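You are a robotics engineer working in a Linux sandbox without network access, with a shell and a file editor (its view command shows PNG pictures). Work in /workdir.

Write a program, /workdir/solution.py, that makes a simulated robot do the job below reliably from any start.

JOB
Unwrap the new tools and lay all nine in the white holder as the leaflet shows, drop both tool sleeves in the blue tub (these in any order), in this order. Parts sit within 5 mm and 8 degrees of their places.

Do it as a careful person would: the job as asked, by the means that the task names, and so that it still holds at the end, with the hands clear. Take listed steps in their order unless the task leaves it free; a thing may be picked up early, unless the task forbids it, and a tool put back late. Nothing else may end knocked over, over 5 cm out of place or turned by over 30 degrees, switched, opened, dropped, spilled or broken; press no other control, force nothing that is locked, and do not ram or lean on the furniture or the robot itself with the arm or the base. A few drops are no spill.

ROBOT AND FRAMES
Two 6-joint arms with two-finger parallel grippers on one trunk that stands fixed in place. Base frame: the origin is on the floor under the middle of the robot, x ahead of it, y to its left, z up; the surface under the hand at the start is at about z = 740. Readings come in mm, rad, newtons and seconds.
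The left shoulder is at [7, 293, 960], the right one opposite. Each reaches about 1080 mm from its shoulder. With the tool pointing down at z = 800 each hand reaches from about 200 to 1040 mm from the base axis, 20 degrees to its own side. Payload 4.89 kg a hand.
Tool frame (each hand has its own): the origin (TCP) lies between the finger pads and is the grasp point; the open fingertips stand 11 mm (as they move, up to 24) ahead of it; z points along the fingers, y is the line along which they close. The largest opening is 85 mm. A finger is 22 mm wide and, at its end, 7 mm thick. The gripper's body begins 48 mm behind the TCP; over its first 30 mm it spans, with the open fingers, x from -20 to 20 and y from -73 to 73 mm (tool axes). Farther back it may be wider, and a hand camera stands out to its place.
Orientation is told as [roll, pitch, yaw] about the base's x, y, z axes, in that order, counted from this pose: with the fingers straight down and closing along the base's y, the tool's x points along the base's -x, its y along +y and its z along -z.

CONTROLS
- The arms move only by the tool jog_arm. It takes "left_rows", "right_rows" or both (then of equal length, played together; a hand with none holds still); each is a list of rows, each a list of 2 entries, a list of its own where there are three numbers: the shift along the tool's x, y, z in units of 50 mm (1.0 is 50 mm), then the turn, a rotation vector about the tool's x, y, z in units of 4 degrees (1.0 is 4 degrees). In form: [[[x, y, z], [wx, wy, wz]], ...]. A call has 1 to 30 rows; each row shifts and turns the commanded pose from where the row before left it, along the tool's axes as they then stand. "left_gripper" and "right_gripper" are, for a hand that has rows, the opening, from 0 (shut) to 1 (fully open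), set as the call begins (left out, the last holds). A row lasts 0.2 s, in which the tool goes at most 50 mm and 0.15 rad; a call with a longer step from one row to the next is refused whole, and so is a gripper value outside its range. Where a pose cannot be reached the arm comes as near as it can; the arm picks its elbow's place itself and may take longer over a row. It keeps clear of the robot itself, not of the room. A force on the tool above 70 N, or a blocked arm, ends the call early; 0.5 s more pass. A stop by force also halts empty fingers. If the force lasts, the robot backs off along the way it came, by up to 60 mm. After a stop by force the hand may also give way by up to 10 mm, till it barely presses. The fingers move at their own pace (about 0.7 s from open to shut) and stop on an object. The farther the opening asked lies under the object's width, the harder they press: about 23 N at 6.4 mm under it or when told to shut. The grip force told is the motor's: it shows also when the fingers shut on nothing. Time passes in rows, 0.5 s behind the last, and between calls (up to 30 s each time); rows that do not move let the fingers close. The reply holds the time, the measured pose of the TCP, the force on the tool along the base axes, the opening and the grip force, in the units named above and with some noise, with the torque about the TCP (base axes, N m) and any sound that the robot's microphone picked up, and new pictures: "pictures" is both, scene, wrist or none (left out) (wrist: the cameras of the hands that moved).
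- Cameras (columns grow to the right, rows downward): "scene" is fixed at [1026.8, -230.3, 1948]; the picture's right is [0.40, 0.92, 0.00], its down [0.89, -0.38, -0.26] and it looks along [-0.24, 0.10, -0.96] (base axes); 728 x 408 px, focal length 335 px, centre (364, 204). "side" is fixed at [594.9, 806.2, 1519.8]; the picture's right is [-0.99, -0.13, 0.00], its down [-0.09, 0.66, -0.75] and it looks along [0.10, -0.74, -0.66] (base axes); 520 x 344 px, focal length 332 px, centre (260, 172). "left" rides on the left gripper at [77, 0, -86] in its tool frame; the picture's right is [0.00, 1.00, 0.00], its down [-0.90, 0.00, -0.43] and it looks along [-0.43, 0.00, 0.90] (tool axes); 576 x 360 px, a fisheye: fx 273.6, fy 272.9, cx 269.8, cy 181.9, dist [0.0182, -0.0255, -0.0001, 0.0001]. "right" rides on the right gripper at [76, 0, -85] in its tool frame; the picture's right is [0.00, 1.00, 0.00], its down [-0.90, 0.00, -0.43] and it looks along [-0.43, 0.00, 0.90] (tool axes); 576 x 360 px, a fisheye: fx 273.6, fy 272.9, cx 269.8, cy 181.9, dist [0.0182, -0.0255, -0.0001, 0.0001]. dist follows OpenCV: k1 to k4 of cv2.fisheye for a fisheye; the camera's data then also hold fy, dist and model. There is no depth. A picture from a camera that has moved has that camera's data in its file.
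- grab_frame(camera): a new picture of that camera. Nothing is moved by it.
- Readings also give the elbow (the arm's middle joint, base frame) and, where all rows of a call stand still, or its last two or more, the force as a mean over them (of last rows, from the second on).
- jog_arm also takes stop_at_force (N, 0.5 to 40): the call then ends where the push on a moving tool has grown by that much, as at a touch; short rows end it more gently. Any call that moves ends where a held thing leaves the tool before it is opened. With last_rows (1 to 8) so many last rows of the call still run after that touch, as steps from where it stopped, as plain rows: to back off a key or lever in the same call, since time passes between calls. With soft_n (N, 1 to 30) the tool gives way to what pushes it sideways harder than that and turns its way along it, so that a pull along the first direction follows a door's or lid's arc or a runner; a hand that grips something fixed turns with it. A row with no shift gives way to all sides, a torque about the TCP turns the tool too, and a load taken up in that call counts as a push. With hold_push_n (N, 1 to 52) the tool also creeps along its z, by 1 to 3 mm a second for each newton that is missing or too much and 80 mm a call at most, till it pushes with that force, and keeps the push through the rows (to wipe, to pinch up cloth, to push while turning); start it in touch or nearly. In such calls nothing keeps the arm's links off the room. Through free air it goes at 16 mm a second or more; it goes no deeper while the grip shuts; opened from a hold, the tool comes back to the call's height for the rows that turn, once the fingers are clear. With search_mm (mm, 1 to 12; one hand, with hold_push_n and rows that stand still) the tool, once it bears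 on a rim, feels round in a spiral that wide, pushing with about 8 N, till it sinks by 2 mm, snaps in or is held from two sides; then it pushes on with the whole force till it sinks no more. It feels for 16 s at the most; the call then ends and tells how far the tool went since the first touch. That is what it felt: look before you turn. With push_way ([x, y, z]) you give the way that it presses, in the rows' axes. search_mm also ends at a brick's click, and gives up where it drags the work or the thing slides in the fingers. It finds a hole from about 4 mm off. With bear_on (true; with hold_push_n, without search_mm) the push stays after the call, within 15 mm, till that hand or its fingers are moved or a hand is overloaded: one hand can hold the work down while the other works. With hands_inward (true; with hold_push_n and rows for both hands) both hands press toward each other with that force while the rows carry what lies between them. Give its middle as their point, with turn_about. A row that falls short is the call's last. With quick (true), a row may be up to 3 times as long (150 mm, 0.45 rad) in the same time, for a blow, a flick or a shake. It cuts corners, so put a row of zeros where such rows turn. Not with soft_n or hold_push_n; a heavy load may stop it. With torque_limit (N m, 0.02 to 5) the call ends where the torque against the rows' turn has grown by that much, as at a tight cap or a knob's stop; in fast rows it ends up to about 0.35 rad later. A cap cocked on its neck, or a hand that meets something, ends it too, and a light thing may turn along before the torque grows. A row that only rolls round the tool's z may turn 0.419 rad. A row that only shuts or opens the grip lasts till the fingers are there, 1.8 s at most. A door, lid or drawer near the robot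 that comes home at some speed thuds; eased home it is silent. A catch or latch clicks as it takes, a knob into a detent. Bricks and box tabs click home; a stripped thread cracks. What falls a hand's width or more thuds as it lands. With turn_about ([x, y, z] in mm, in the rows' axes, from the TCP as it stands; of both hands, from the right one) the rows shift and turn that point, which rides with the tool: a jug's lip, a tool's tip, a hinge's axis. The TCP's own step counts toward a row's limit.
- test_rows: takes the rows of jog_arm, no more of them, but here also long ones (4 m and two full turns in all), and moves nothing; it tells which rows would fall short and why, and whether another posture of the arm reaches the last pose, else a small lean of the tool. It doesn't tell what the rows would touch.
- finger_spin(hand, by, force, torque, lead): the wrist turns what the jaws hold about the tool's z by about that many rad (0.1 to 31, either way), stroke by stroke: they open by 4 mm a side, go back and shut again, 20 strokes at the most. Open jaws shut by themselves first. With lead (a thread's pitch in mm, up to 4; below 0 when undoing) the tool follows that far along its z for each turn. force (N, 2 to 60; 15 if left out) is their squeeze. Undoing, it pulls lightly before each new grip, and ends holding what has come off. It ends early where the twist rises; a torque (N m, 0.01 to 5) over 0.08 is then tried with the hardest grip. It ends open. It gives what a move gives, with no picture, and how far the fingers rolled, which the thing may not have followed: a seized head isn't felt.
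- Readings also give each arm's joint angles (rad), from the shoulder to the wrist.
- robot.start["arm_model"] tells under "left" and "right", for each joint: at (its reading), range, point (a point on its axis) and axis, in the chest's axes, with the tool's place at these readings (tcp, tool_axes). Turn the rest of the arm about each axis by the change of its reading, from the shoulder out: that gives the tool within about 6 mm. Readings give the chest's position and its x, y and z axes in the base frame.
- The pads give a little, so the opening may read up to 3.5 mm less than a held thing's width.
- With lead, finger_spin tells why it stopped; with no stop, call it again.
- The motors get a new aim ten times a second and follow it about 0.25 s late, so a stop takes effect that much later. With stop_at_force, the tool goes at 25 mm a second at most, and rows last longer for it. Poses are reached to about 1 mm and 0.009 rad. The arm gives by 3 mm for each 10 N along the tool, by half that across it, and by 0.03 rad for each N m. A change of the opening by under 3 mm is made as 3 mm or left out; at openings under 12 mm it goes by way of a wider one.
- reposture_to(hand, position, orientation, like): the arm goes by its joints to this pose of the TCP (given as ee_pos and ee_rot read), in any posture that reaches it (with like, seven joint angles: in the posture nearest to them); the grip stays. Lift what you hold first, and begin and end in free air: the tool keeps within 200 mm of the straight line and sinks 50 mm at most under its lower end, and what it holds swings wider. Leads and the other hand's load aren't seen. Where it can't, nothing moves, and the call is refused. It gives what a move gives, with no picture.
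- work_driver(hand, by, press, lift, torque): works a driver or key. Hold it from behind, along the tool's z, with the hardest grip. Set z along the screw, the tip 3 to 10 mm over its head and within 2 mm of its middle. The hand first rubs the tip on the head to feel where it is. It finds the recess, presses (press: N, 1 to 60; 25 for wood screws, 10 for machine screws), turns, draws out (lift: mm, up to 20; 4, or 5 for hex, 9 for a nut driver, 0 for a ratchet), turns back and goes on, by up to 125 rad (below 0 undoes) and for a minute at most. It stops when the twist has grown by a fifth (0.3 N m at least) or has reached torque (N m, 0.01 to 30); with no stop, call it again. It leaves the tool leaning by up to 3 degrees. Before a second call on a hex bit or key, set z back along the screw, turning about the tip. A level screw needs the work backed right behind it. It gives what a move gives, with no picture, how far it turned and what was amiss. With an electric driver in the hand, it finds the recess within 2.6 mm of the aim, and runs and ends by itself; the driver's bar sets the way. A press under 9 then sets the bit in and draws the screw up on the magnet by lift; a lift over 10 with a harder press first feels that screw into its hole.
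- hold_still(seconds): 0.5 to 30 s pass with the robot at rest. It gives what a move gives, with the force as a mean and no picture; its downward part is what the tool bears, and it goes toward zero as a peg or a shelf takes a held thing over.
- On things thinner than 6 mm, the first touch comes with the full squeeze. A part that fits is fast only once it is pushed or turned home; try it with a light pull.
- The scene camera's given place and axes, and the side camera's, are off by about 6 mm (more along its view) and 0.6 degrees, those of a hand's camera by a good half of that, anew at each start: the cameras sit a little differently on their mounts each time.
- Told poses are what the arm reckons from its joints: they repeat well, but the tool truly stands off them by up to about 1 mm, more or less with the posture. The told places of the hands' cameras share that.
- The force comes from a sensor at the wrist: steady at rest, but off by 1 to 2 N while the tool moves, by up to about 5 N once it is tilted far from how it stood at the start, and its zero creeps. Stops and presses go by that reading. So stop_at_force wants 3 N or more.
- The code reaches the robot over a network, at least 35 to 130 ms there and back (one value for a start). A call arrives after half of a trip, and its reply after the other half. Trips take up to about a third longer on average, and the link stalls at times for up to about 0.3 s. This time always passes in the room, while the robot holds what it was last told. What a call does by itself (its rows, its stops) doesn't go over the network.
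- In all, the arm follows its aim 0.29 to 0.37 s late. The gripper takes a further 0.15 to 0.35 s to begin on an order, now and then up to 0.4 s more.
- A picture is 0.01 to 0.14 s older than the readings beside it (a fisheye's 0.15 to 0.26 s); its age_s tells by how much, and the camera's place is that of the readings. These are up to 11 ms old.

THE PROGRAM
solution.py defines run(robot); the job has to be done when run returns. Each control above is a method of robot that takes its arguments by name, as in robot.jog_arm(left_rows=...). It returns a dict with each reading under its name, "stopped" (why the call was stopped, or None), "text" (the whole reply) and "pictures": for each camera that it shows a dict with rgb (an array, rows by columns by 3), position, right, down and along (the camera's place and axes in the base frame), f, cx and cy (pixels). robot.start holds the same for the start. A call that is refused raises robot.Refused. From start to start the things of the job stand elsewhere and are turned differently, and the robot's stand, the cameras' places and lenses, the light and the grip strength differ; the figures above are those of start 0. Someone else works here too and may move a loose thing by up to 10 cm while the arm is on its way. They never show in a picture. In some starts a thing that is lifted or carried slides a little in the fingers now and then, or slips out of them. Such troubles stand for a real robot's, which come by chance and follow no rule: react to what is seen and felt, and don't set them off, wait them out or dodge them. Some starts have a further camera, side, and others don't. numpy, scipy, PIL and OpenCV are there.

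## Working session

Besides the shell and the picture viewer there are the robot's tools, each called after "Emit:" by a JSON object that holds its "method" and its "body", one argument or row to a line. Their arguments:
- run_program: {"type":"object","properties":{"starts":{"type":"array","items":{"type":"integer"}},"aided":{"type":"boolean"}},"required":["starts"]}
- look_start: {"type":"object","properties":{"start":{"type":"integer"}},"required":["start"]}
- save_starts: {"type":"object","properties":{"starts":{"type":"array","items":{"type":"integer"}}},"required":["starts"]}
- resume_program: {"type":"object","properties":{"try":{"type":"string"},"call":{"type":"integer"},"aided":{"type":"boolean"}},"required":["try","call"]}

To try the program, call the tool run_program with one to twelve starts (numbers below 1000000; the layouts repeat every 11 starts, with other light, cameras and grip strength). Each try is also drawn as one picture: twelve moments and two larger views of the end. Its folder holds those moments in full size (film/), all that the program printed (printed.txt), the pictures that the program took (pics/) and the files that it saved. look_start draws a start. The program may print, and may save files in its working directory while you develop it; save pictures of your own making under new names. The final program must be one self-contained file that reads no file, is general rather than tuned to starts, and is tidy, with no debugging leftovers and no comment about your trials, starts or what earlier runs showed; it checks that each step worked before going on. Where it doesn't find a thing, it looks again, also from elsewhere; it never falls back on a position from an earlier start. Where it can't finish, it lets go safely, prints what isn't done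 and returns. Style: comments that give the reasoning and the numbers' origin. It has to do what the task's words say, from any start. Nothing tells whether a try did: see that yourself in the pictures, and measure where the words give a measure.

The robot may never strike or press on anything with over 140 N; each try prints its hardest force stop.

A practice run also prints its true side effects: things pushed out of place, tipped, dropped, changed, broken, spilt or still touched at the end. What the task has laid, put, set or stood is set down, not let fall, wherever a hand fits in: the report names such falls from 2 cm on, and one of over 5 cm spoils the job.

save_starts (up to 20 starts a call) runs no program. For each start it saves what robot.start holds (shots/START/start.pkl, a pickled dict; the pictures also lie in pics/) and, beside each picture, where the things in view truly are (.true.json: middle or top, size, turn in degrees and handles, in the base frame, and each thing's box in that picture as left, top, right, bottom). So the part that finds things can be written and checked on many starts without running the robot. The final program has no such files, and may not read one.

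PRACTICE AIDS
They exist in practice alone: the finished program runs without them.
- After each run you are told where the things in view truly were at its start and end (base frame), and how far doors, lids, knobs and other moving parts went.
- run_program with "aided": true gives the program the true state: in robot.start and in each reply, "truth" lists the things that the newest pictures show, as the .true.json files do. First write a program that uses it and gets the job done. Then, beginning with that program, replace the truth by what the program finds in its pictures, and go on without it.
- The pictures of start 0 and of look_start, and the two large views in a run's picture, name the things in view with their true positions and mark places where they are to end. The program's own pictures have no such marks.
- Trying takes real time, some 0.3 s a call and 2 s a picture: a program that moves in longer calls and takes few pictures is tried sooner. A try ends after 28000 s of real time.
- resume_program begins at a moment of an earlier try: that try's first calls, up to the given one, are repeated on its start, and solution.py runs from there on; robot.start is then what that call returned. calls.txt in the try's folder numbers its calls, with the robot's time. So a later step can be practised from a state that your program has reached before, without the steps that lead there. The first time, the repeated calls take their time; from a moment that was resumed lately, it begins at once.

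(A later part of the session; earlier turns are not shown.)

```bash
cd /workdir && cat src/70_job.py
```

```text
# ----------------------------------------------------------------------------------------------
# The job. One arm works at a time and the other waits far off, for the hands can hit each other.
# The left arm serves what the leaflet puts on the left, the pot brushes; the right arm the rest.
# ----------------------------------------------------------------------------------------------

TABLE = 740.0  # as stated; each arm then feels for the true height
# Stations (x, y, yaw in the holder's frame) from which a hand's camera sees its half of the table,
# and the ranges of x and y that are searched there.
STATIONS = {'left': ((0, 430, 0), (130, 430, 0), (60, 480, 90)),
            'right': ((-10, -450, 0), (170, -450, 0), (200, -520, 90), (200, -330, 90),
                      (190, -120, 90))}
HALVES = {'left': ((-180, 280), (-30, 620)), 'right': ((-180, 500), (-620, 60))}
# Where the tips of the empty sleeves wait, on the side table, until all tools are laid.
SLEEVE_RESTS = {'long sleeve': (-115, -1000), 'short sleeve': (-15, -830)}
FOLD = 24


class Job:
    def __init__(self, robot):
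        self.robot = robot
        self.left, self.right = self.arms = Arm(robot, 'left'), Arm(robot, 'right')
        self.seen = {}      # where each thing was last seen
        self.aim = {}       # for each part laid: how far off its place to aim the next time
        self.astray = set()  # parts that slipped or were missed, and may lie propped on something
        self.missed = []    # tool poses at which a grip failed
        self.binned = {}    # for each sleeve let go in the tub: how much film was seen there
        self.todo = ['finding the holder', *(f'laying the {name}' for name in PLACES),
                     *(f'dropping the {name} in the tub' for name in SLEEVES)]

    # ---- Order of work -------------------------------------------------------------------------

    def work(self):
        self.find_holder()
        if not all(self.persist(self.calibrate, arm) for arm in self.arms):
            return
        self.tick('finding the holder', True)
        self.survey(self.right, ['tub', *list(PLACES)[3:], *SLEEVES], 0)
        for name in SLEEVES:
            self.persist(self.unwrap, name, 10)
        emptied = [name for name in SLEEVES if not self.wrapped(name)]
        self.lay_all()
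        self.lay_all()  # a later step, or someone else, may have disturbed an earlier one
        for name in emptied:
            self.tick(f'dropping the {name} in the tub', self.persist(self.drop_in_tub, name))

    def lay_all(self):
        for name in PLACES:
            self.tick(f'laying the {name}', self.persist(self.lay, name, 7))

    def tick(self, task, done):
        self.todo = [other for other in self.todo if other != task] + ([] if done else [task])

    def persist(self, step, subject, tries=6):
        """Each step looks first, and tells whether its work is done; if not, it acts once."""
        for attempt in range(tries):
            try:
                if step(subject, attempt):
                    return True
            except Missing as trouble:
                print(f'Going on without it: {trouble}')
                break
            except (Trouble, self.robot.Refused) as trouble:
                print(f'Trying again: {trouble}')
                self.free_hands()
        return False

    def free_hands(self):
        """Sets down by touch whatever a hand holds, opens the fingers and draws them out."""
        for arm in self.arms:
            with suppress(Trouble, self.robot.Refused):
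                if arm.holder is not None and arm.pose[2] < arm.table + 280:
                    if arm.shut and arm.width > 0.7:
                        arm.feel(raised(arm.pose, arm.table + 26 - arm.pose[2]))
                    arm.grip(arm.width + 15)
                    arm.move(raised(arm.pose, 70), step=20)

    def park(self, arm):
        home = pose((520, 520 * arm.sign, TABLE + 310))
        if arm.holder is not None and apart(arm.pose, home) > 10:
            arm.travel(home, opening=85)

    def use(self, arm):
        self.park(self.right if arm is self.left else self.left)
        return arm

    def arm_for(self, name):
        return self.use(self.left if name in POT_BRUSHES else self.right)

    # ---- The holder, and the cameras' calibration on it ------------------------------------------

    def find_holder(self):
        views = [arm.view(self.robot.start) for arm in self.arms]
        for x, y in ((640, 0), (560, 120), (720, -80), (None, None)):
            holder, score = search_holder(views, TABLE + PLATE_THICKNESS)
            if score > 0.4:  # the holder scores about 0.6
                self.left.holder = self.right.holder = holder
                return
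            if x:
                for arm in self.arms:
                    arm.move(pose((x, y + 260 * arm.sign, TABLE + 340)))
                views = [arm.look() for arm in self.arms]
        raise Trouble('the holder is not to be seen')

    def calibrate(self, arm, attempt):
        """Looks at the holder from several heights and sides, and feels the plate's height."""
        self.use(arm)
        middle, bare = (130, (-5, 80)) if arm is self.left else (-140, (10, -150))
        views = []
        for x, y, z, yaw in ((80, 0, 230, 0), (90, 0, 90, 0), (10, 0, 100, 0), (40, 40, 110, 90),
                             (40, -40, 220, -90), (40, -40, 110, -90), (0, 0, 130, -150)):
            station = pose((x - 15 * attempt, middle + y * arm.sign, z), yaw * arm.sign)
            arm.move(compose(arm.holder, station), opening=85)
            views.append(arm.look())
        holder, fix, marks = fit_holder(views, arm.holder, np.zeros(6), (14, 8, 5, 3))
        if marks < 200:  # a good fit has about three times as many
            raise Trouble("the holder's walls do not match")
        touch = compose(holder, pose((*bare, fingertip(0))))
        arm.move(raised(touch, 90), raised(touch, 20), opening=0)
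        if arm.feel(raised(touch, -15)) < 2:
            raise Trouble('the plate was not felt')
        holder[2] = arm.pose[2] - fingertip(0)
        arm.move(raised(touch, 90), opening=85)
        arm.holder, arm.fix, _ = fit_holder(views, holder, fix, (4, 3, 2))
        arm.white = arm.white * plate_colour(views, arm.holder)
        return True

    # ---- Finding things ------------------------------------------------------------------------

    def obstacles(self, arm, but):
        return Relief(sum((pieces_of(name, at) for name, at in self.seen.items() if name != but),
                          fixtures(arm.holder)))

    def place(self, arm, name):
        return compose(arm.holder, pose(PLACES[name]))

    def on_plate(self, arm, name, at):
        return name in PLACES and over_plate(arm.holder, apply(at, part_cloud(name))).any()

    def lies_flat(self, arm, name, at):
        return name not in self.astray and not self.on_plate(arm, name, at)

    def may_be(self, arm, name, at):
        """Whether what shows at a pose can be that thing: it is not a twin already known there,
        nor the leaflet's print, nor the holder's fittings before the thing was taken to them."""
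        twins = VEGETABLE_BRUSHES if name in VEGETABLE_BRUSHES else ()
        return (all(apart(self.seen[twin], at) > 30 for twin in twins
                    if twin != name and twin in self.seen)
                and on_free_top(arm.holder, at[:3], -15)
                and (name in self.aim or not over_plate(arm.holder, at[:3])))

    def measure(self, arm, name, views, guess):
        """On the table a thing's height and tilt are known, in its place nearly so; anywhere else
        they must be seen."""
        kind = KINDS[name]
        height, pitch, spread = arm.table + kind.rest[0], kind.rest[1], (10, 10, 0.3, 0.3, 0.3, 10)
        if name in PLACES and apart(guess, self.place(arm, name)) < 15:
            height, pitch, spread = self.place(arm, name)[2], 0, (10, 10, 5, 1.5, 2, 10)
        elif not self.lies_flat(arm, name, guess):
            height, spread = height + 10, (10, 10, 12, 12, 10, 10)
        ray = np.mean([view.origin for view in views], 0) - guess[:3]
        guess = pose(guess[:3] + ray * (height - guess[2]) / ray[2], guess[5], pitch)
        return fit(views, kind.shape, guess, spread, 8 if name in PLACES else 28)

    def spot(self, arm, name, views, frame, xs, ys):
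        """Finds a thing within the ranges xs, ys of a frame, and notes where it is."""
        height = arm.table + KINDS[name].rest[0] + 10 * (not self.lies_flat(arm, name, frame))
        area = grid(pose((*frame[:2], height), arm.holder[5]), xs, ys, STEP)
        at = (self.spot_sleeve if name in SLEEVES else self.spot_rigid)(arm, name, views, area)
        if at is not None:
            self.seen[name] = at
        return at

    def spot_rigid(self, arm, name, views, area):
        last = self.seen.get(name)
        guesses = [at for _, at in search(views, KINDS[name], area) if self.may_be(arm, name, at)]
        best, best_merit = None, 0.5  # of a real thing's outline, 60 to 100 % agree
        for rank, guess in enumerate(guesses[:3] + ([] if last is None else [last])):
            at, share = self.measure(arm, name, views, guess)
            # Of twins, the one nearest to the last place is meant. The last place itself serves
            # only where the search sees nothing, since a handle's sides fit anywhere along it.
            merit = (share - 0.03 * rank * (name in PLACES)
                     - (0 if last is None else apart(at, last) / 1500))
            if merit > best_merit:
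                best, best_merit = at, merit
        return best

    def spot_sleeve(self, arm, name, views, area):
        """Of the patches of film on the bare table: the nearest to where the sleeve last was, or
        else the likest in length."""
        allowed = on_free_top(arm.holder, area, -10) & ~over_plate(arm.holder, area, 12)
        allowed &= local(arm.holder, area)[..., 1] < -20  # well clear of the white leaflet
        if 'tub' in self.seen:
            allowed &= Relief(pieces_of('tub', self.seen['tub'])).under(area, 10) == 0
        others, last = self.obstacles(arm, name), self.seen.get(name)
        patches = [(abs(length - KINDS[name].size[0]) if last is None else apart(at, last), at)
                   for at, length in film_patches(views, area, allowed)
                   if not others.under(at, 0)]
        return min(patches, key=lambda patch: patch[0], default=(0, None))[1]

    def survey(self, arm, names, attempt):
        """Looks over an arm's half of the table, from other stations at each attempt."""
        self.use(arm)
        shift = np.array([(0, 0, 0), (-50, -70 * arm.sign, -50), (20, 40 * arm.sign, 30)][attempt])
        stations = list(STATIONS[arm.side])
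        xs, ys = HALVES[arm.side]
        if attempt:  # a thing may have slipped over the holder, or on the way to the side table
            stations += [(60, 130 * arm.sign, 0)] + [(0, -760, 0)] * (arm is self.right)
            ys = (-1050, ys[1]) if arm is self.right else ys
        views = []
        for x, y, yaw in stations:
            arm.travel(compose(arm.holder, pose(shift + (x, y, 230), yaw)), opening=85)
            views.append(arm.look())
        for name in names:
            self.seen.pop(name, None)
        for name in names:
            self.spot(arm, name, views, arm.holder, xs, ys)

    def look_over(self, arm, name):
        """Views of a thing from just far enough to show all of it; two where depth is wanted."""
        kind, at = KINDS[name], self.seen[name]
        target = arm.wound(level(at), kind.period, limit=150)
        tool = arm.aimed(target, max(120, 0.65 * kind.size[0]))
        arm.travel(tool, opening=85)
        views = [arm.look()]
        if not self.lies_flat(arm, name, at):
            arm.move(compose(tool, pose((25, 75 * arm.sign, 0))))
            views.append(arm.look())
        return views

    def inspect(self, arm, name):
        """Finds a thing anew from close by: it may have been moved by 10 cm since it was seen.
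        Returns its pose and the view."""
        attempts = iter(range(3))
        for _ in range(7):
            if name in self.seen:
                last, views = self.seen[name], self.look_over(arm, name)
                reach = 120 + KINDS[name].size[0] / 2
                at = self.spot(arm, name, views, last, (-reach, reach), (-reach, reach))
                if at is not None:
                    if (apart(at, last) < 25 and abs(wrap(at[5] - last[5], 180)) < 30
                            and (len(views) > 1 or self.lies_flat(arm, name, at))):
                        return at, views[0]
                    continue
            attempt = next(attempts, None)
            if attempt is None:
                break
            kin = POT_BRUSHES if name in POT_BRUSHES else ()
            self.survey(arm, [name] + [n for n in kin if n != name and n not in self.seen], attempt)
        raise Missing(f'the {name} is not to be found')

    # ---- Laying a part -------------------------------------------------------------------------

    def lay(self, name, attempt):
        arm, kind = self.arm_for(name), KINDS[name]
        place = self.place(arm, name)
        if 'tub' in self.seen and name not in self.aim and apart(self.seen.get(name, place),
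                                                                 self.seen['tub']) < 330:
            self.inspect(self.use(self.right), 'tub')  # the one high thing that can be moved
        at, _ = self.inspect(self.use(arm), name)
        miss = at - place
        miss[5] = wrap(miss[5], kind.period)
        # Of the 5 mm and 8 degrees allowed, a part is left for the error of measuring.
        share = 0.6 if attempt < 4 else 0.85
        if math.hypot(*miss[:2]) < 5 * share and abs(miss[2]) < 5 and max(abs(miss[3:])) < 8 * share:
            return True

        # A part close to its place is simply set right. One that lies anyhow is first moved to
        # the bare table, where it settles flat.
        relief, grip = self.obstacles(arm, name), None
        at[3] = 0  # the pads square it up
        if apart(at, place) < 10 and miss[2] < 6 and abs(miss[5]) < 10 and name not in self.astray:
            grip = upright_grip(arm, kind, at, Relief([]))
        elif self.lies_flat(arm, name, at):
            grip = upright_grip(arm, kind, at, relief)
        if grip is None:
            self.fetch(arm, name, at, relief)
            return False
        if name in self.aim and apart(at, place) < 10:
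            self.aim[name] = np.clip(self.aim[name] - 0.6 * miss * [1, 1, 0, 0, 0, 0], -4, 4)
        held = self.pick(arm, name, at, grip)
        place[5] += 180 * round((held[5] + arm.holder[5]) / 180) * (kind.period == 180)
        self.put(arm, name, held, place + self.aim.setdefault(name, np.zeros(6)), True)
        return False

    def fetch(self, arm, name, at, relief):
        """Moves a part that cannot be taken upright to a place where it can. A grip that has
        failed is not tried again."""
        grips = [grip for grip in other_grips(arm, KINDS[name], at, relief)
                 if all(np.linalg.norm(grip.tool - tool) > 10 for tool in self.missed)]
        spots = list(islice(free_spots(arm, name, at, relief), 40))
        for grip, spot in product(grips[:30], spots):
            there = arm.wound(compose(spot, compose(inverse(at), grip.tool)))
            if not replace(grip, tool=there).hindrance(arm, relief, 4):
                return self.put(arm, name, self.pick(arm, name, at, grip), spot, False)
        raise Trouble(f'there is no way to take the {name}')

    def pick(self, arm, name, at, grip):
        """Grips a part and returns its pose in the hand. The last 85 mm, from over the height of
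        the tub's rim, go by touch."""
        self.astray.add(name)
        arm.travel(raised(grip.tool, 85), opening=grip.opening)
        if arm.feel(raised(grip.tool, 45), grip.tool, force=5) < 6:
            arm.grip(0)
        if abs(arm.width - grip.width) > 6:
            self.missed.append(grip.tool)
            raise Trouble(f'the fingers did not get hold of the {name}')
        return compose(inverse(raised(grip.tool, arm.pose[2] - grip.tool[2])), at)

    def put(self, arm, name, held, goal, exactly):
        """Carries a part to its goal and sets it down by touch. One that lands high in the holder
        stands on a wall, and is tried again a little aside. A pot brush that lands high on the
        table stands on the edge of its head, and is leant over so that it sinks flat."""
        kind, width = KINDS[name], arm.width
        if exactly:
            sides = (0, 0), (0, 0), (2.5, 0), (-2.5, 0), (0, 2.5), (0, -2.5)
            too_high, goals = 4.5, [compose(goal, pose((*side, 0))) for side in sides]
        else:
            too_high, goals = 15, [goal] + [goal + (0, 0, 0, 35, 0, 0)] * (name in POT_BRUSHES)
        end = arm.wound(compose(goal, inverse(held)))
        try:
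            arm.move(*carry_way(arm, name, held, end, self.obstacles(arm, name)), step=25)
            for tried, goal in enumerate(goals):
                if tried:
                    arm.move(raised(arm.pose, 14))
                if abs(arm.width - width) > 5:
                    raise Trouble(f'the {name} slipped out')
                if exactly:
                    held = self.in_hand(arm, kind, held)
                end = arm.wound(compose(goal, inverse(held)))
                arm.move(raised(end, arm.pose[2] - end[2]))
                arm.feel(raised(end, -8))
                if arm.pose[2] < end[2] + too_high:
                    break
        finally:
            self.seen[name] = raised(compose(arm.pose, held), min(0, end[2] - arm.pose[2]))
        arm.grip(arm.width + 10)
        self.astray.discard(name)
        arm.move(raised(arm.pose, 60), step=20)

    def in_hand(self, arm, kind, held):
        """The pads fix a part sideways and in yaw, but it may slide along them or pivot."""
        at, share = fit([arm.look()], kind.shaded or kind.shape, compose(arm.pose, held),
                        (8, 0.3, 1, 0.3, 1, 0.3), 9)
        return compose(inverse(arm.pose), at) if share > 0.25 else held

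    # ---- The sleeves ---------------------------------------------------------------------------

    def wrapped(self, name):
        """The tools that may be in a sleeve, since they have not been seen outside it."""
        return [tool for tool in SLEEVES[name] if tool not in self.seen]

    def pinch(self, arm, point, opening, gap=0.6, away=0.0):
        """Closes the fingers on film lying on the table; their tips sweep `gap` mm over it. Where
        they land on the tool inside, they try again `away` mm farther on. Returns the hand's pose."""
        first = arm.wound(pose((*point[:2], arm.table + fingertip(0) + gap), point[5]))
        if not arm.reaches(raised(first, 50)):
            raise Trouble('the sleeve lies out of reach')
        arm.travel(raised(first, 85), opening=opening)
        for shift in dict.fromkeys((0, away, 2 * away)):
            tool = compose(first, pose((shift, 0, 0)))
            arm.move(raised(tool, 40))
            if arm.feel(tool, force=5) < 4:
                break
        arm.grip(0)
        if not 0.7 < arm.width < 6:  # pinched film reads over 1 mm, empty fingers read 0
            raise Trouble(f'the fingers closed to {arm.width:.0f} mm on the sleeve')
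        return tool

    def look_at_end(self, arm, point):
        """A view from nearly straight above, in which the film's height does not matter."""
        arm.travel(arm.wound(compose(point, pose((45, 0, 110))), limit=165), opening=85)
        return arm.look()

    def unwrap(self, name, attempt):
        """Takes a sleeve by its closed tip, pulls it off its tool if it holds one, and lays it on
        the side table, where no part is carried over it."""
        arm, kind = self.use(self.right), KINDS[name]
        length = kind.size[0]
        if self.wrapped(name) and attempt:
            self.survey(arm, self.wrapped(name), attempt % 3)
        at, _ = self.inspect(arm, name)
        if not self.wrapped(name) and (attempt > 5 or local(arm.holder, at[:3])[1] < -640):
            return True
        for _ in range(4 if name == 'short sleeve' and self.wrapped(name) else 0):
            if not self.free_snag(arm, kind, at):
                break
            at, _ = self.inspect(arm, name)
        tip = find_tip(self.look_at_end(arm, compose(at, pose((-length / 2, 0, 0)))), kind, at)
        if self.wrapped(name):
            self.pull_off(arm, name, at, tip)
        else:
            arm.move(raised(self.pinch(arm, tip, 40), 50), step=20)

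        rest = arm.wound(pose(apply(arm.holder, (*SLEEVE_RESTS[name], 18)), arm.holder[5] + 90))
        try:
            arm.move(raised(rest, 35), step=20)
            arm.feel(rest)
        finally:
            self.seen[name] = compose(pose((*arm.pose[:2], arm.table), arm.pose[5]),
                                      pose((length / 2, 0, kind.rest[0])))
        arm.grip(30)
        arm.move(raised(rest, 80))
        return False

    def pull_off(self, arm, name, at, tip):
        """Raising the tip lets the tool slide out of the mouth by its own weight, while its head
        stays on the table. The flat brush needs the sleeve hung upright; the ladle does not."""
        length = KINDS[name].size[0]
        # The pulling hand can't see past its sleeve, so the other watches from over the holder.
        watch = pose((local(arm.holder, at[:3])[0], -190, 200), -90, -25)
        self.left.travel(compose(self.left.holder, watch))
        tool = self.pinch(arm, tip, 40, away=-3)

        def pull(*steps):  # in sleeve's lengths, toward the mouth and up
            arm.move(*(compose(tool, pose((x * length, 0, z * length))) for x, z in steps), step=20)

        rise = [(0.1, 0.55)] if name == 'long sleeve' else [(0.2, 0.6), (0.6, 1.05), (-0.1, 0.9)]
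        pull(*rise, (-0.55, 0.47), (-0.95, 0.35))
        del self.seen[name]
        views, reach = [self.left.look()], (-length * 0.8, length * 0.8)
        if all(self.spot(self.left, content, views, at, reach, reach) is None
               for content in self.wrapped(name)):
            # It is hung free, and laid back mouth first, on an arc that keeps it taut.
            pull((-0.3, 1.0), (0.3, 1.3), (1.15, 1.3), (1.1, 1.05), (0.55, 0.92), (0.15, 0.53))
            arm.feel(compose(tool, pose((-8, 0, 4))))
            self.seen[name] = at
            raise Trouble(f'nothing came out of the {name}')

    def free_snag(self, arm, kind, at):
        """If bristles are caught in the film, lifts that corner of the mouth, so that the brush
        sinks away from it, and lays it down a little farther out. Tells whether any were."""
        view = self.look_at_end(arm, compose(at, pose((kind.size[0] / 2 - 20, 0, 0))))
        side = snag_side(view, kind, at)
        if side:
            tool = self.pinch(arm, find_corner(view, kind, at, side), 25, away=2.5)
            arm.move(*(compose(tool, pose((x, y * side, z)))
                       for x, y, z in ((-30, 10, 90), (-5, 0, 25))), step=20)
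            arm.feel(compose(tool, pose((0, 12 * side, 2))))
            arm.grip(25)
            arm.move(raised(arm.pose, 80))
        return bool(side)

    def drop_in_tub(self, name, attempt):
        arm = self.use(self.right)
        at, view = self.inspect(arm, 'tub')
        if name in self.binned:
            within, beyond = film_at_tub(view, at, arm.holder)
            if len(beyond) * STEP ** 2 > 150:
                self.sweep_in(arm, beyond)
                return False
            if len(within) > self.binned.pop(name) + 100:
                return True
            self.survey(arm, [name], 1)  # it may lie right on the other sleeve, or outside
            if name not in self.seen:
                return len(within) > 100
        before = len(film_at_tub(view, at, arm.holder)[0])

        # Film keeps its creases. Gathered whole, it would stand as a fin as high as the tub's rim,
        # so just a small fold is pinched up, in the middle, where both ends are near the hand.
        middle, _ = self.inspect(arm, name)
        tool = self.pinch(arm, arm.wound(middle, 180), FOLD, 1.5)
        # The way passes beside the holder, lest a slip put white on white.
        yaw = arm.wound(at, 180)[5]
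        way = [raised(tool, 150)]
        way += [pose(apply(arm.holder, (x, y, 190)), turn)
                for x, y, turn in ((-20, -480, tool[5]), (210, -420, yaw))]
        try:
            arm.move(*way, arm.aimed(pose(raised(at, 150)[:3], yaw), 30), step=20)
        finally:
            self.seen[name] = pose((*arm.pose[:2], middle[2]), arm.pose[5])
        self.spot(arm, 'tub', [arm.look()], at, (-250, 250), (-250, 250))
        if arm.width < 0.7:
            raise Trouble(f'the {name} slipped out')

        aside = 15 if name == 'long sleeve' else -15  # side by side, they lie lower
        tool = self.over_tub(arm, apply(arm.wound(self.seen['tub'], 180), (0, aside, 5)), 30, 10)
        arm.move(raised(tool, 70), step=20)
        arm.feel(raised(tool, 35), tool, force=6)
        arm.grip(30)
        self.binned[name] = before
        del self.seen[name]
        arm.move(raised(tool, 100), step=25)
        return False

    def over_tub(self, arm, point, opening, margin):
        """A pose with the fingertips at a point, or as far over it as the tub's rim asks."""
        at, (length, width, height) = self.seen['tub'], KINDS['tub'].size
        corners = apply(at, block((-length / 2, length / 2), (-width / 2, width / 2), [height / 2]))
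        rim = Relief([corners[list(side)] for side in ((0, 1), (1, 3), (3, 2), (2, 0))])
        tool = arm.aimed(pose(point, arm.wound(at, 180)[5]), fingertip(0))
        return raised(tool, rim.headroom(apply(tool, hand_cloud(opening)), margin))

    def sweep_in(self, arm, overhang):
        """Pushes film that lies on the rim into the tub, with shut fingers just over the rim."""
        at, size = self.seen['tub'], np.array(KINDS['tub'].size)
        outside = np.r_[local(at, overhang.mean(0))[:2], size[2] / 2 + 4]
        inward = np.r_[np.clip(outside[:2], 50 - size[:2] / 2, size[:2] / 2 - 50), outside[2]] - outside
        start = outside - 30 * inward / np.linalg.norm(inward)
        way = [self.over_tub(arm, apply(at, point), 0, 5)
               for point in np.linspace(start, outside + inward, 6)]
        arm.travel(raised(way[0], 50), opening=0)
        arm.feel(*way)
        arm.move(raised(arm.pose, 70), step=20)


def run(robot):
    job = Job(robot)
    try:
        job.work()
    except (Trouble, robot.Refused) as trouble:
        print(f'Giving up: {trouble}')
        job.free_hands()
    for arm in job.arms:
        with suppress(Trouble, robot.Refused):
            job.park(arm)
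    print('Not done: ' + ', '.join(job.todo) if job.todo else 'All done.')
```

```bash
cd /workdir && cat src/40_parts.py src/45_sleeves.py
```

```text
# ----------------------------------------------------------------------------------------------
# The parts. A part's frame lies in the middle of its box, with x from the handle to the head.
# Shapes were measured in close pictures; each is a list of (look, corners of a convex piece).
# A piece without a look is not measured: a ferrule mirrors the room, a brush's head is ragged.
# ----------------------------------------------------------------------------------------------

@dataclass
class Kind:
    shape: list
    size: tuple          # length, width, height
    rest: tuple          # the height of its middle over the table, and its pitch, as it lies there
    period: int = 360    # the turn after which it looks the same
    mark: tuple = None   # a piece whose colour must show too, lest something else be taken for it
    shaded: list = None  # its shape in the hand's shadow, where that needs another look
    grip: tuple = ()     # where the fingertips end on it (x, z)
    width: float = 0     # what the fingers read there
    opening: float = 0   # the opening with which they come down


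def oval(x, z, length, width, count=24):
    angle = np.linspace(0, 2 * math.pi, count, endpoint=False)
    return np.stack([x + length * np.cos(angle), width * np.sin(angle), z + 0 * angle], 1)


def loft(look, sections):
    return [(look, np.vstack(pair)) for pair in zip(sections, sections[1:])]


def flat(look, thickness, sections):
    """A flat bar through sections given as (x, half width) or (x, half width, height)."""
    return loft(look, [block([x], (-y, y), sum(z) + np.array([-0.5, 0.5]) * thickness)
                       for x, y, *z in sections])


def pot_brush(colour):
    handle = [oval(0, x, radius, radius, 16)[:, ::-1] for x, radius in
              ((-86, 8.9), (-60, 9.6), (-30, 9.1), (0, 8.4), (20, 7.7), (25, 5))]
    head = np.vstack([oval(62.5, -13, 34, 34), oval(62.5, 0, 41, 41), oval(62.5, 13, 34, 34)])
    return Kind(loft(colour, handle) + [(None, head)], (205, 80, 33), (14, -4),
                mark=('bristle', head), grip=(0, -11), width=18, opening=42)


def basting_brush(colour):
    handle = ((-73.6, 3), (-69, 7.1), (-62, 9.4), (-52, 10.4), (-35, 9), (-20, 7.4), (-6, 7.8),
              (-1, 10), (6, 17), (12, 21), (26, 21))
    ferrule = flat(None, 12, ((26, 21.5), (44, 21.5)))
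    bristles = flat('yellow', 9, ((44, 20.6), (76, 20.6)))
    return Kind(flat(colour, 7, handle) + ferrule + bristles, (147, 43, 12), (6, 0),
                mark=bristles[0], grip=(-18, -4.5), width=19.7, opening=36)


def ladle():
    handle = ((-104, 3, 18.5), (-100, 6.8, 18.5), (-90, 10.3, 18), (-60, 9.5, 15), (-30, 7, 11.5),
              (0, 5.3, 6), (30, 5.2, 1), (49, 8.7, -3))
    bowl = [oval(75.5, z, radius, radius) for z, radius in ((-1, 29.2), (-11, 23), (-19, 10))]
    return Kind(flat('steel', 3, handle) + [('steel', np.vstack(bowl))], (212, 56, 40), (6, -13),
                grip=(0, -4), width=16, opening=36)


def vegetable_brush():
    top = oval(0, 12, 35.3, 22.4)
    whole = np.vstack([oval(0, -9, 37, 25), oval(0, -1, 39, 24), oval(0, 14, 37, 24)])
    # The fingertips stay 8.5 mm over its underside, clear of a pocket's 7 mm walls.
    return Kind([('tips', top)], (77, 48, 24), (12, 0), 180, mark=('teal', whole),
                shaded=[('scrub', whole)], grip=(0, -3.5), width=46.4, opening=62)


def tub():
    def rim(z, length, width):
        return np.vstack([oval(0, z, 14, 14, 12) + corner for corner in
                          block((14 - length, length - 14), (14 - width, width - 14), [0])])
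    outer = np.vstack([rim(42, 133.5, 70), rim(-37.5, 133.5, 66)])
    ends = [outer[outer[:, 0] * side > 0] for side in (-1, 1)]
    # The middle is cut into short pieces, since a fisheye bends long edges.
    middle = [np.vstack([block([x], (-70, 70), [42]), block([x], (-66, 66), [-37.5])])
              for x in np.linspace(-119, 119, 7)]
    return Kind(loft('tub', [ends[0], *middle, ends[1]]), (270, 140, 75), (37.5, 0), 180)


POT_BRUSHES = ('orange pot brush', 'blue pot brush', 'green pot brush')
BASTING_BRUSHES = ('red basting brush', 'cream basting brush')
VEGETABLE_BRUSHES = ('vegetable brush 1', 'vegetable brush 2', 'vegetable brush 3')
SLEEVES = {'long sleeve': ('ladle',), 'short sleeve': BASTING_BRUSHES}  # and what each can hold
KINDS = {
    **{name: pot_brush(name.split()[0]) for name in POT_BRUSHES},
    **{name: basting_brush(name.split()[0]) for name in BASTING_BRUSHES},
    **dict.fromkeys(VEGETABLE_BRUSHES, vegetable_brush()),
    'ladle': ladle(),
    'tub': tub(),
    'long sleeve': Kind([], (240, 78, 44), (10, 0)),  # these bend, and so have no fixed shape
    'short sleeve': Kind([], (178, 59, 44), (10, 0)),
}

# Where the leaflet shows each part, in its order: the part's middle in the holder's frame. Heads
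# are centred in their rings, the other brushes between their stops and walls.
PLACES = {
    **{name: (x - 62.5, y, 16) for name, (x, y, _) in zip(POT_BRUSHES, RINGS)},
    'ladle': (-7.3, RINGS[3][1], 20.5),
    **{name: (27.2, y, 13) for name, y in zip(BASTING_BRUSHES, (-120, -181))},
    **{name: (x, -245.5, 12) for name, x in zip(VEGETABLE_BRUSHES, (89, 0, -89))},
}


# ----------------------------------------------------------------------------------------------
# Finding a part: a rough search from above, then a fit of its outline
# ----------------------------------------------------------------------------------------------

STEP = 2.0  # of the search's grid


def mosaic(views, look, area):
    """A look over a grid of points, less its usual level, as a mean of all views that see it."""
    total, count = np.zeros(area.shape[:2]), 0
    for view in views:
        values, seen = view.overhead(view.strength(look), area)
        if seen.any():
            total, count = total + (values - np.median(values[seen])) * seen, count + seen
    return (total / np.maximum(count, 1)).astype(np.float32)


def contrast_kernel(pieces, turned, half, rim):
    """Weights that give the mean inside the pieces less the mean of a band, `rim` cells wide,
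    round them."""
    inside = np.zeros((2 * half + 1,) * 2, np.uint8)
    for corners in pieces:
        cells = (apply(turned, corners)[:, 1::-1] / STEP + half) * 16
        cv2.fillConvexPoly(inside, cv2.convexHull(cells.astype(np.int32)), 1, shift=4)
    disc = cv2.getStructuringElement(cv2.MORPH_ELLIPSE, (3, 3))
    band = cv2.dilate(inside, disc, iterations=2 + rim) - cv2.dilate(inside, disc, iterations=2)
    return (inside / inside.sum() - band / band.sum()).astype(np.float32)


def search(views, kind, area):
    """Rough poses of a kind of part as (score, pose), best first. `area` is a grid of points."""
    look = kind.shape[0][0]
    layers = [(mosaic(views, look, area), [corners for own, corners in kind.shape if own == look])]
    if kind.mark:
        layers.append((mosaic(views, kind.mark[0], area), [kind.mark[1]]))
    rim = 25 if kind.size[2] > 60 else 3  # seen from the side, a high thing covers more table
    half = math.ceil(math.hypot(*kind.size[:2]) / 2 / STEP) + rim + 3
    frame_yaw = bearing(area[1, 0] - area[0, 0])
    best, yaws = np.zeros(area.shape[:2], np.float32), np.zeros(area.shape[:2])
    for yaw in range(0, kind.period, 5):
        turned = pose((0, 0, 0), yaw - frame_yaw, kind.rest[1])
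        score, *mark = (cv2.filter2D(scene, -1, contrast_kernel(pieces, turned, half, rim),
                                     borderType=cv2.BORDER_CONSTANT) for scene, pieces in layers)
        if mark:  # a vegetable brush shows just a sliver of its base
            score = score * ramp(mark[0], 0.005, 0.03) * (0.7 + 0.3 * mark[0])
        yaws[score > best] = yaw
        best = np.maximum(best, score)
    found = []
    while len(found) < 8 and best.max() > 0.2:
        row, column = np.unravel_index(best.argmax(), best.shape)
        found.append((float(best.max()), pose(area[row, column], yaws[row, column], kind.rest[1])))
        cv2.circle(best, (int(column), int(row)), round(0.8 * kind.size[1] / STEP), 0, -1)
    return found


def outline(view, shape, at, look):
    """Points every 4 pixels along the outline of a shape's pieces with one look: where they lie
    on the part, and their outward directions in the picture."""
    hulls, cover = [], np.zeros(view.grey.shape, np.uint8)
    for own, corners in shape:
        pixels = view.project(apply(at, corners)).astype(np.float32)
        order = cv2.convexHull(pixels, returnPoints=False)[:, 0]
        cv2.fillConvexPoly(cover, (pixels[order] * 16).astype(np.int32), 1, shift=4)
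        if own == look:
            hulls.append((corners[order], pixels[order]))
    points, normals, cover = [], [], cover.astype(np.float32)
    for corners, pixels in hulls:
        sides = np.roll(pixels, -1, 0) - pixels
        lengths = np.linalg.norm(sides, axis=1) + 1e-6
        ends = np.cumsum(lengths)
        marks = np.arange(0, ends[-1], 4.0)
        i = np.searchsorted(ends, marks)
        share = (1 - (ends[i] - marks) / lengths[i])[:, None]
        outward = (sides[:, ::-1] * [1, -1] / lengths[:, None])[i]
        keep = view.sample(cover, pixels[i] + share * sides[i] + 2.5 * outward) < 0.5
        points.append((corners[i] + share * (np.roll(corners, -1, 0) - corners)[i])[keep])
        normals.append(outward[keep])
    return np.vstack(points), np.vstack(normals)


def outer_peak(rows):
    """For each entry, the highest entry of its row that lies five or more steps farther out."""
    highest = np.maximum.accumulate(rows[:, ::-1], 1)[:, ::-1]
    return np.pad(highest[:, 5:], ((0, 0), (0, 5)))


def measure_outline(view, shape, at, look, slack):
    """Looks for the part's edge within `slack` mm of each outline point. Returns the points, the
    pixels and directions of the edges found, and how many points were in sight at all."""
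    points, normals = outline(view, shape, at, look)
    pixels = view.project(apply(at, points))
    reach = max(2.0, slack * view.picture['f'] / np.linalg.norm(at[:3] - view.origin))
    offsets = np.arange(-reach - 3, reach + 3.1, 0.5)
    image = 2 * np.log(view.grey + 15) if look == 'steel' else view.strength(look)
    values, seen = view.profiles(image, pixels, normals, offsets[None])
    means = sliding_window_view(values, 5, axis=1).mean(2)
    fall, where = means[:, :-6] - means[:, 6:], offsets[5:-5]
    if look == 'steel':  # of its many edges, bright or dark, the outermost is the outline
        fall = abs(fall) / (1 + 10 * (outer_peak(abs(fall)) > 0.4))
    best = (fall * (1 - 0.3 * abs(where) / reach)).argmax(1).clip(1, len(where) - 2)
    before, peak, after = (fall[np.arange(len(best)), best + k] for k in (-1, 0, 1))
    curve = np.minimum(before - 2 * peak + after, -1e-3)
    shift = where[best] + 0.25 * np.clip((before - after) / curve, -2, 2)
    found = seen & (peak > 0.25)
    return points[found], (pixels + normals * shift[:, None])[found], normals[found], seen.sum()


def fit(views, shape, guess, spread, slack):
    """Fits a shape's outline to the views. `spread` tells how far it may be off the guess: along,
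    across, up, in roll, pitch and yaw. Returns the pose, and the share of the outline in sight
    that agrees within 1.5 pixels (a glimpse of under 40 points counts as 40)."""
    looks = sorted({look for look, _ in shape if look})
    state, spread, frame = np.zeros(6), np.array(spread, float), axes(level(guess))

    def unpack(state):
        change = state * spread
        return guess + np.r_[frame @ change[:3], change[3:]]

    for limit in (slack, slack, slack / 2, min(slack, 2.5), min(slack, 2.0)):
        found = [(view, *measure_outline(view, shape, unpack(state), look, limit))
                 for view in views for look in looks]

        def misses(state):
            at = unpack(state)
            return np.concatenate([((view.project(apply(at, points)) - pixels) * normals).sum(1)
                                   for view, points, pixels, normals, _ in found])

        def costs(shifted):
            """Stray edges count for little. The rest err together with the shape and the light,
            so however many there are, they weigh as much as 30 separate ones."""
            pixels = misses(shifted - 1) / (limit / 2)
            soft = np.sign(pixels) * np.sqrt(np.log1p(pixels ** 2) * 30 / max(30, len(pixels)))
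            return np.r_[soft * limit / 2, shifted - 1]

        # The solver's first step is as long as its starting point, so that must not be near 0.
        state = least_squares(costs, state + 1, max_nfev=10).x - 1
    agree = (abs(misses(state)) < 1.5).sum()
    return unpack(state), agree / max(40, sum(in_sight for *_, in_sight in found))


# ----------------------------------------------------------------------------------------------
# The sleeves. Their frame lies halfway along them, with x from the closed tip to the mouth.
# ----------------------------------------------------------------------------------------------

def film_patches(views, area, allowed):
    """The pose and length of each patch of film that is a fifth of a flat sleeve or larger."""
    film = ((mosaic(views, 'film', area) > 0.6) & allowed).astype(np.uint8)
    count, labels = cv2.connectedComponents(cv2.morphologyEx(film, cv2.MORPH_OPEN, np.ones((2, 2))))
    for points in (area[labels == label] for label in range(1, count)):
        if len(points) * STEP ** 2 > 1500:
            offsets = points - points.mean(0)
            axis = np.linalg.svd(offsets, full_matrices=False)[2][0]
            along = offsets @ axis
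            middle = (along.min() + along.max()) / 2  # the centroid lies nearer to the wide mouth
            yield (pose(points[abs(along - middle) < 8].mean(0), bearing(-middle * axis)),
                   np.ptp(along))


def film_end(view, frame, half_width):
    """The film that reaches to about a frame's origin from behind, as points (x, y) in it."""
    area = grid(frame, (-45, 30), (-half_width, half_width + 1), 1.0)
    film, seen = view.overhead(view.strength('film'), area)
    _, labels = cv2.connectedComponents((film * seen > 0.5).astype(np.uint8))
    behind = labels[:15][labels[:15] > 0]
    if len(behind) < 60:
        raise Trouble('the end of the sleeve is not where it was seen')
    return local(frame, area[labels == np.bincount(behind).argmax()])[:, :2]


def find_tip(view, kind, at):
    """Where to pinch the closed tip: 6 mm in, since the tool's handle begins 21 mm in at the
    earliest and a finger is 11 mm wide to either side."""
    frame = compose(at, pose((-kind.size[0] / 2, 0, -6), 180))
    x, y = film_end(view, frame, 40).T
    return pose(apply(frame, (x.max() - 6, y[x > x.max() - 14].mean(), 0)), at[5])


def snag_side(view, kind, at):
    """The side (1 left, -1 right, 0 neither) on which bristles poke through the film behind the
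    mouth, while none show in the mouth itself. Such a brush comes along with its sleeve."""
    mouth = compose(at, pose((kind.size[0] / 2, 0, -4)))

    def yellow(xs, ys):
        values, seen = view.overhead(view.strength('yellow'), grid(mouth, xs, ys, 1.0))
        return (values * seen).sum()

    left, right = yellow((-40, 5), (20, 42)), yellow((-40, 5), (-42, -20))
    if max(left, right) < 15 or yellow((0, 25), (-15, 15)) > 100:  # in square mm
        return 0
    return 1 if left > right else -1


def find_corner(view, kind, at, side):
    """Where to pinch a corner of the mouth: on its last 6 mm, so as to miss the brush inside."""
    frame = compose(at, pose((kind.size[0] / 2, 0, -6)))
    x, y = (film_end(view, frame, 45) * [1, side]).T
    edge = np.percentile(y[x > x.max() - 30], 99)
    return pose(apply(frame, (x[y > edge - 12].max() + 4.5, side * (edge - 3), 0)), at[5])


def film_at_tub(view, at, holder):
    """The film seen within the tub's rim, and that joined to it beyond the rim, as points."""
    length, width, height = KINDS['tub'].size
    rim = raised(at, height / 2)
    area = grid(rim, (-length, length), (-width - 60, width + 60), STEP)
    # The tub's floor has a sheen as bright as film, but stays blue in it.
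    film, seen = view.overhead(view.strength('film') * (1 - view.strength('tub')), area)
    x, y, _ = np.moveaxis(abs(local(rim, area)), -1, 0)
    beyond = np.maximum(x - length / 2, y - width / 2)
    # The white plate may lie right beside the tub, and must not be taken for film.
    ray = area - view.origin
    below = local(holder, area + ray * ((holder[2] - rim[2]) / ray[..., 2:]))
    plate = (abs(below[..., :2]) < np.add(PLATE, 12)).all(-1) & (beyond > 0)
    _, labels = cv2.connectedComponents(((film * seen > 0.5) & ~plate).astype(np.uint8))
    joined = np.isin(labels, labels[beyond < -8]) & (labels > 0)
    return area[joined & (beyond < 0)], area[joined & (beyond > 6)]
```

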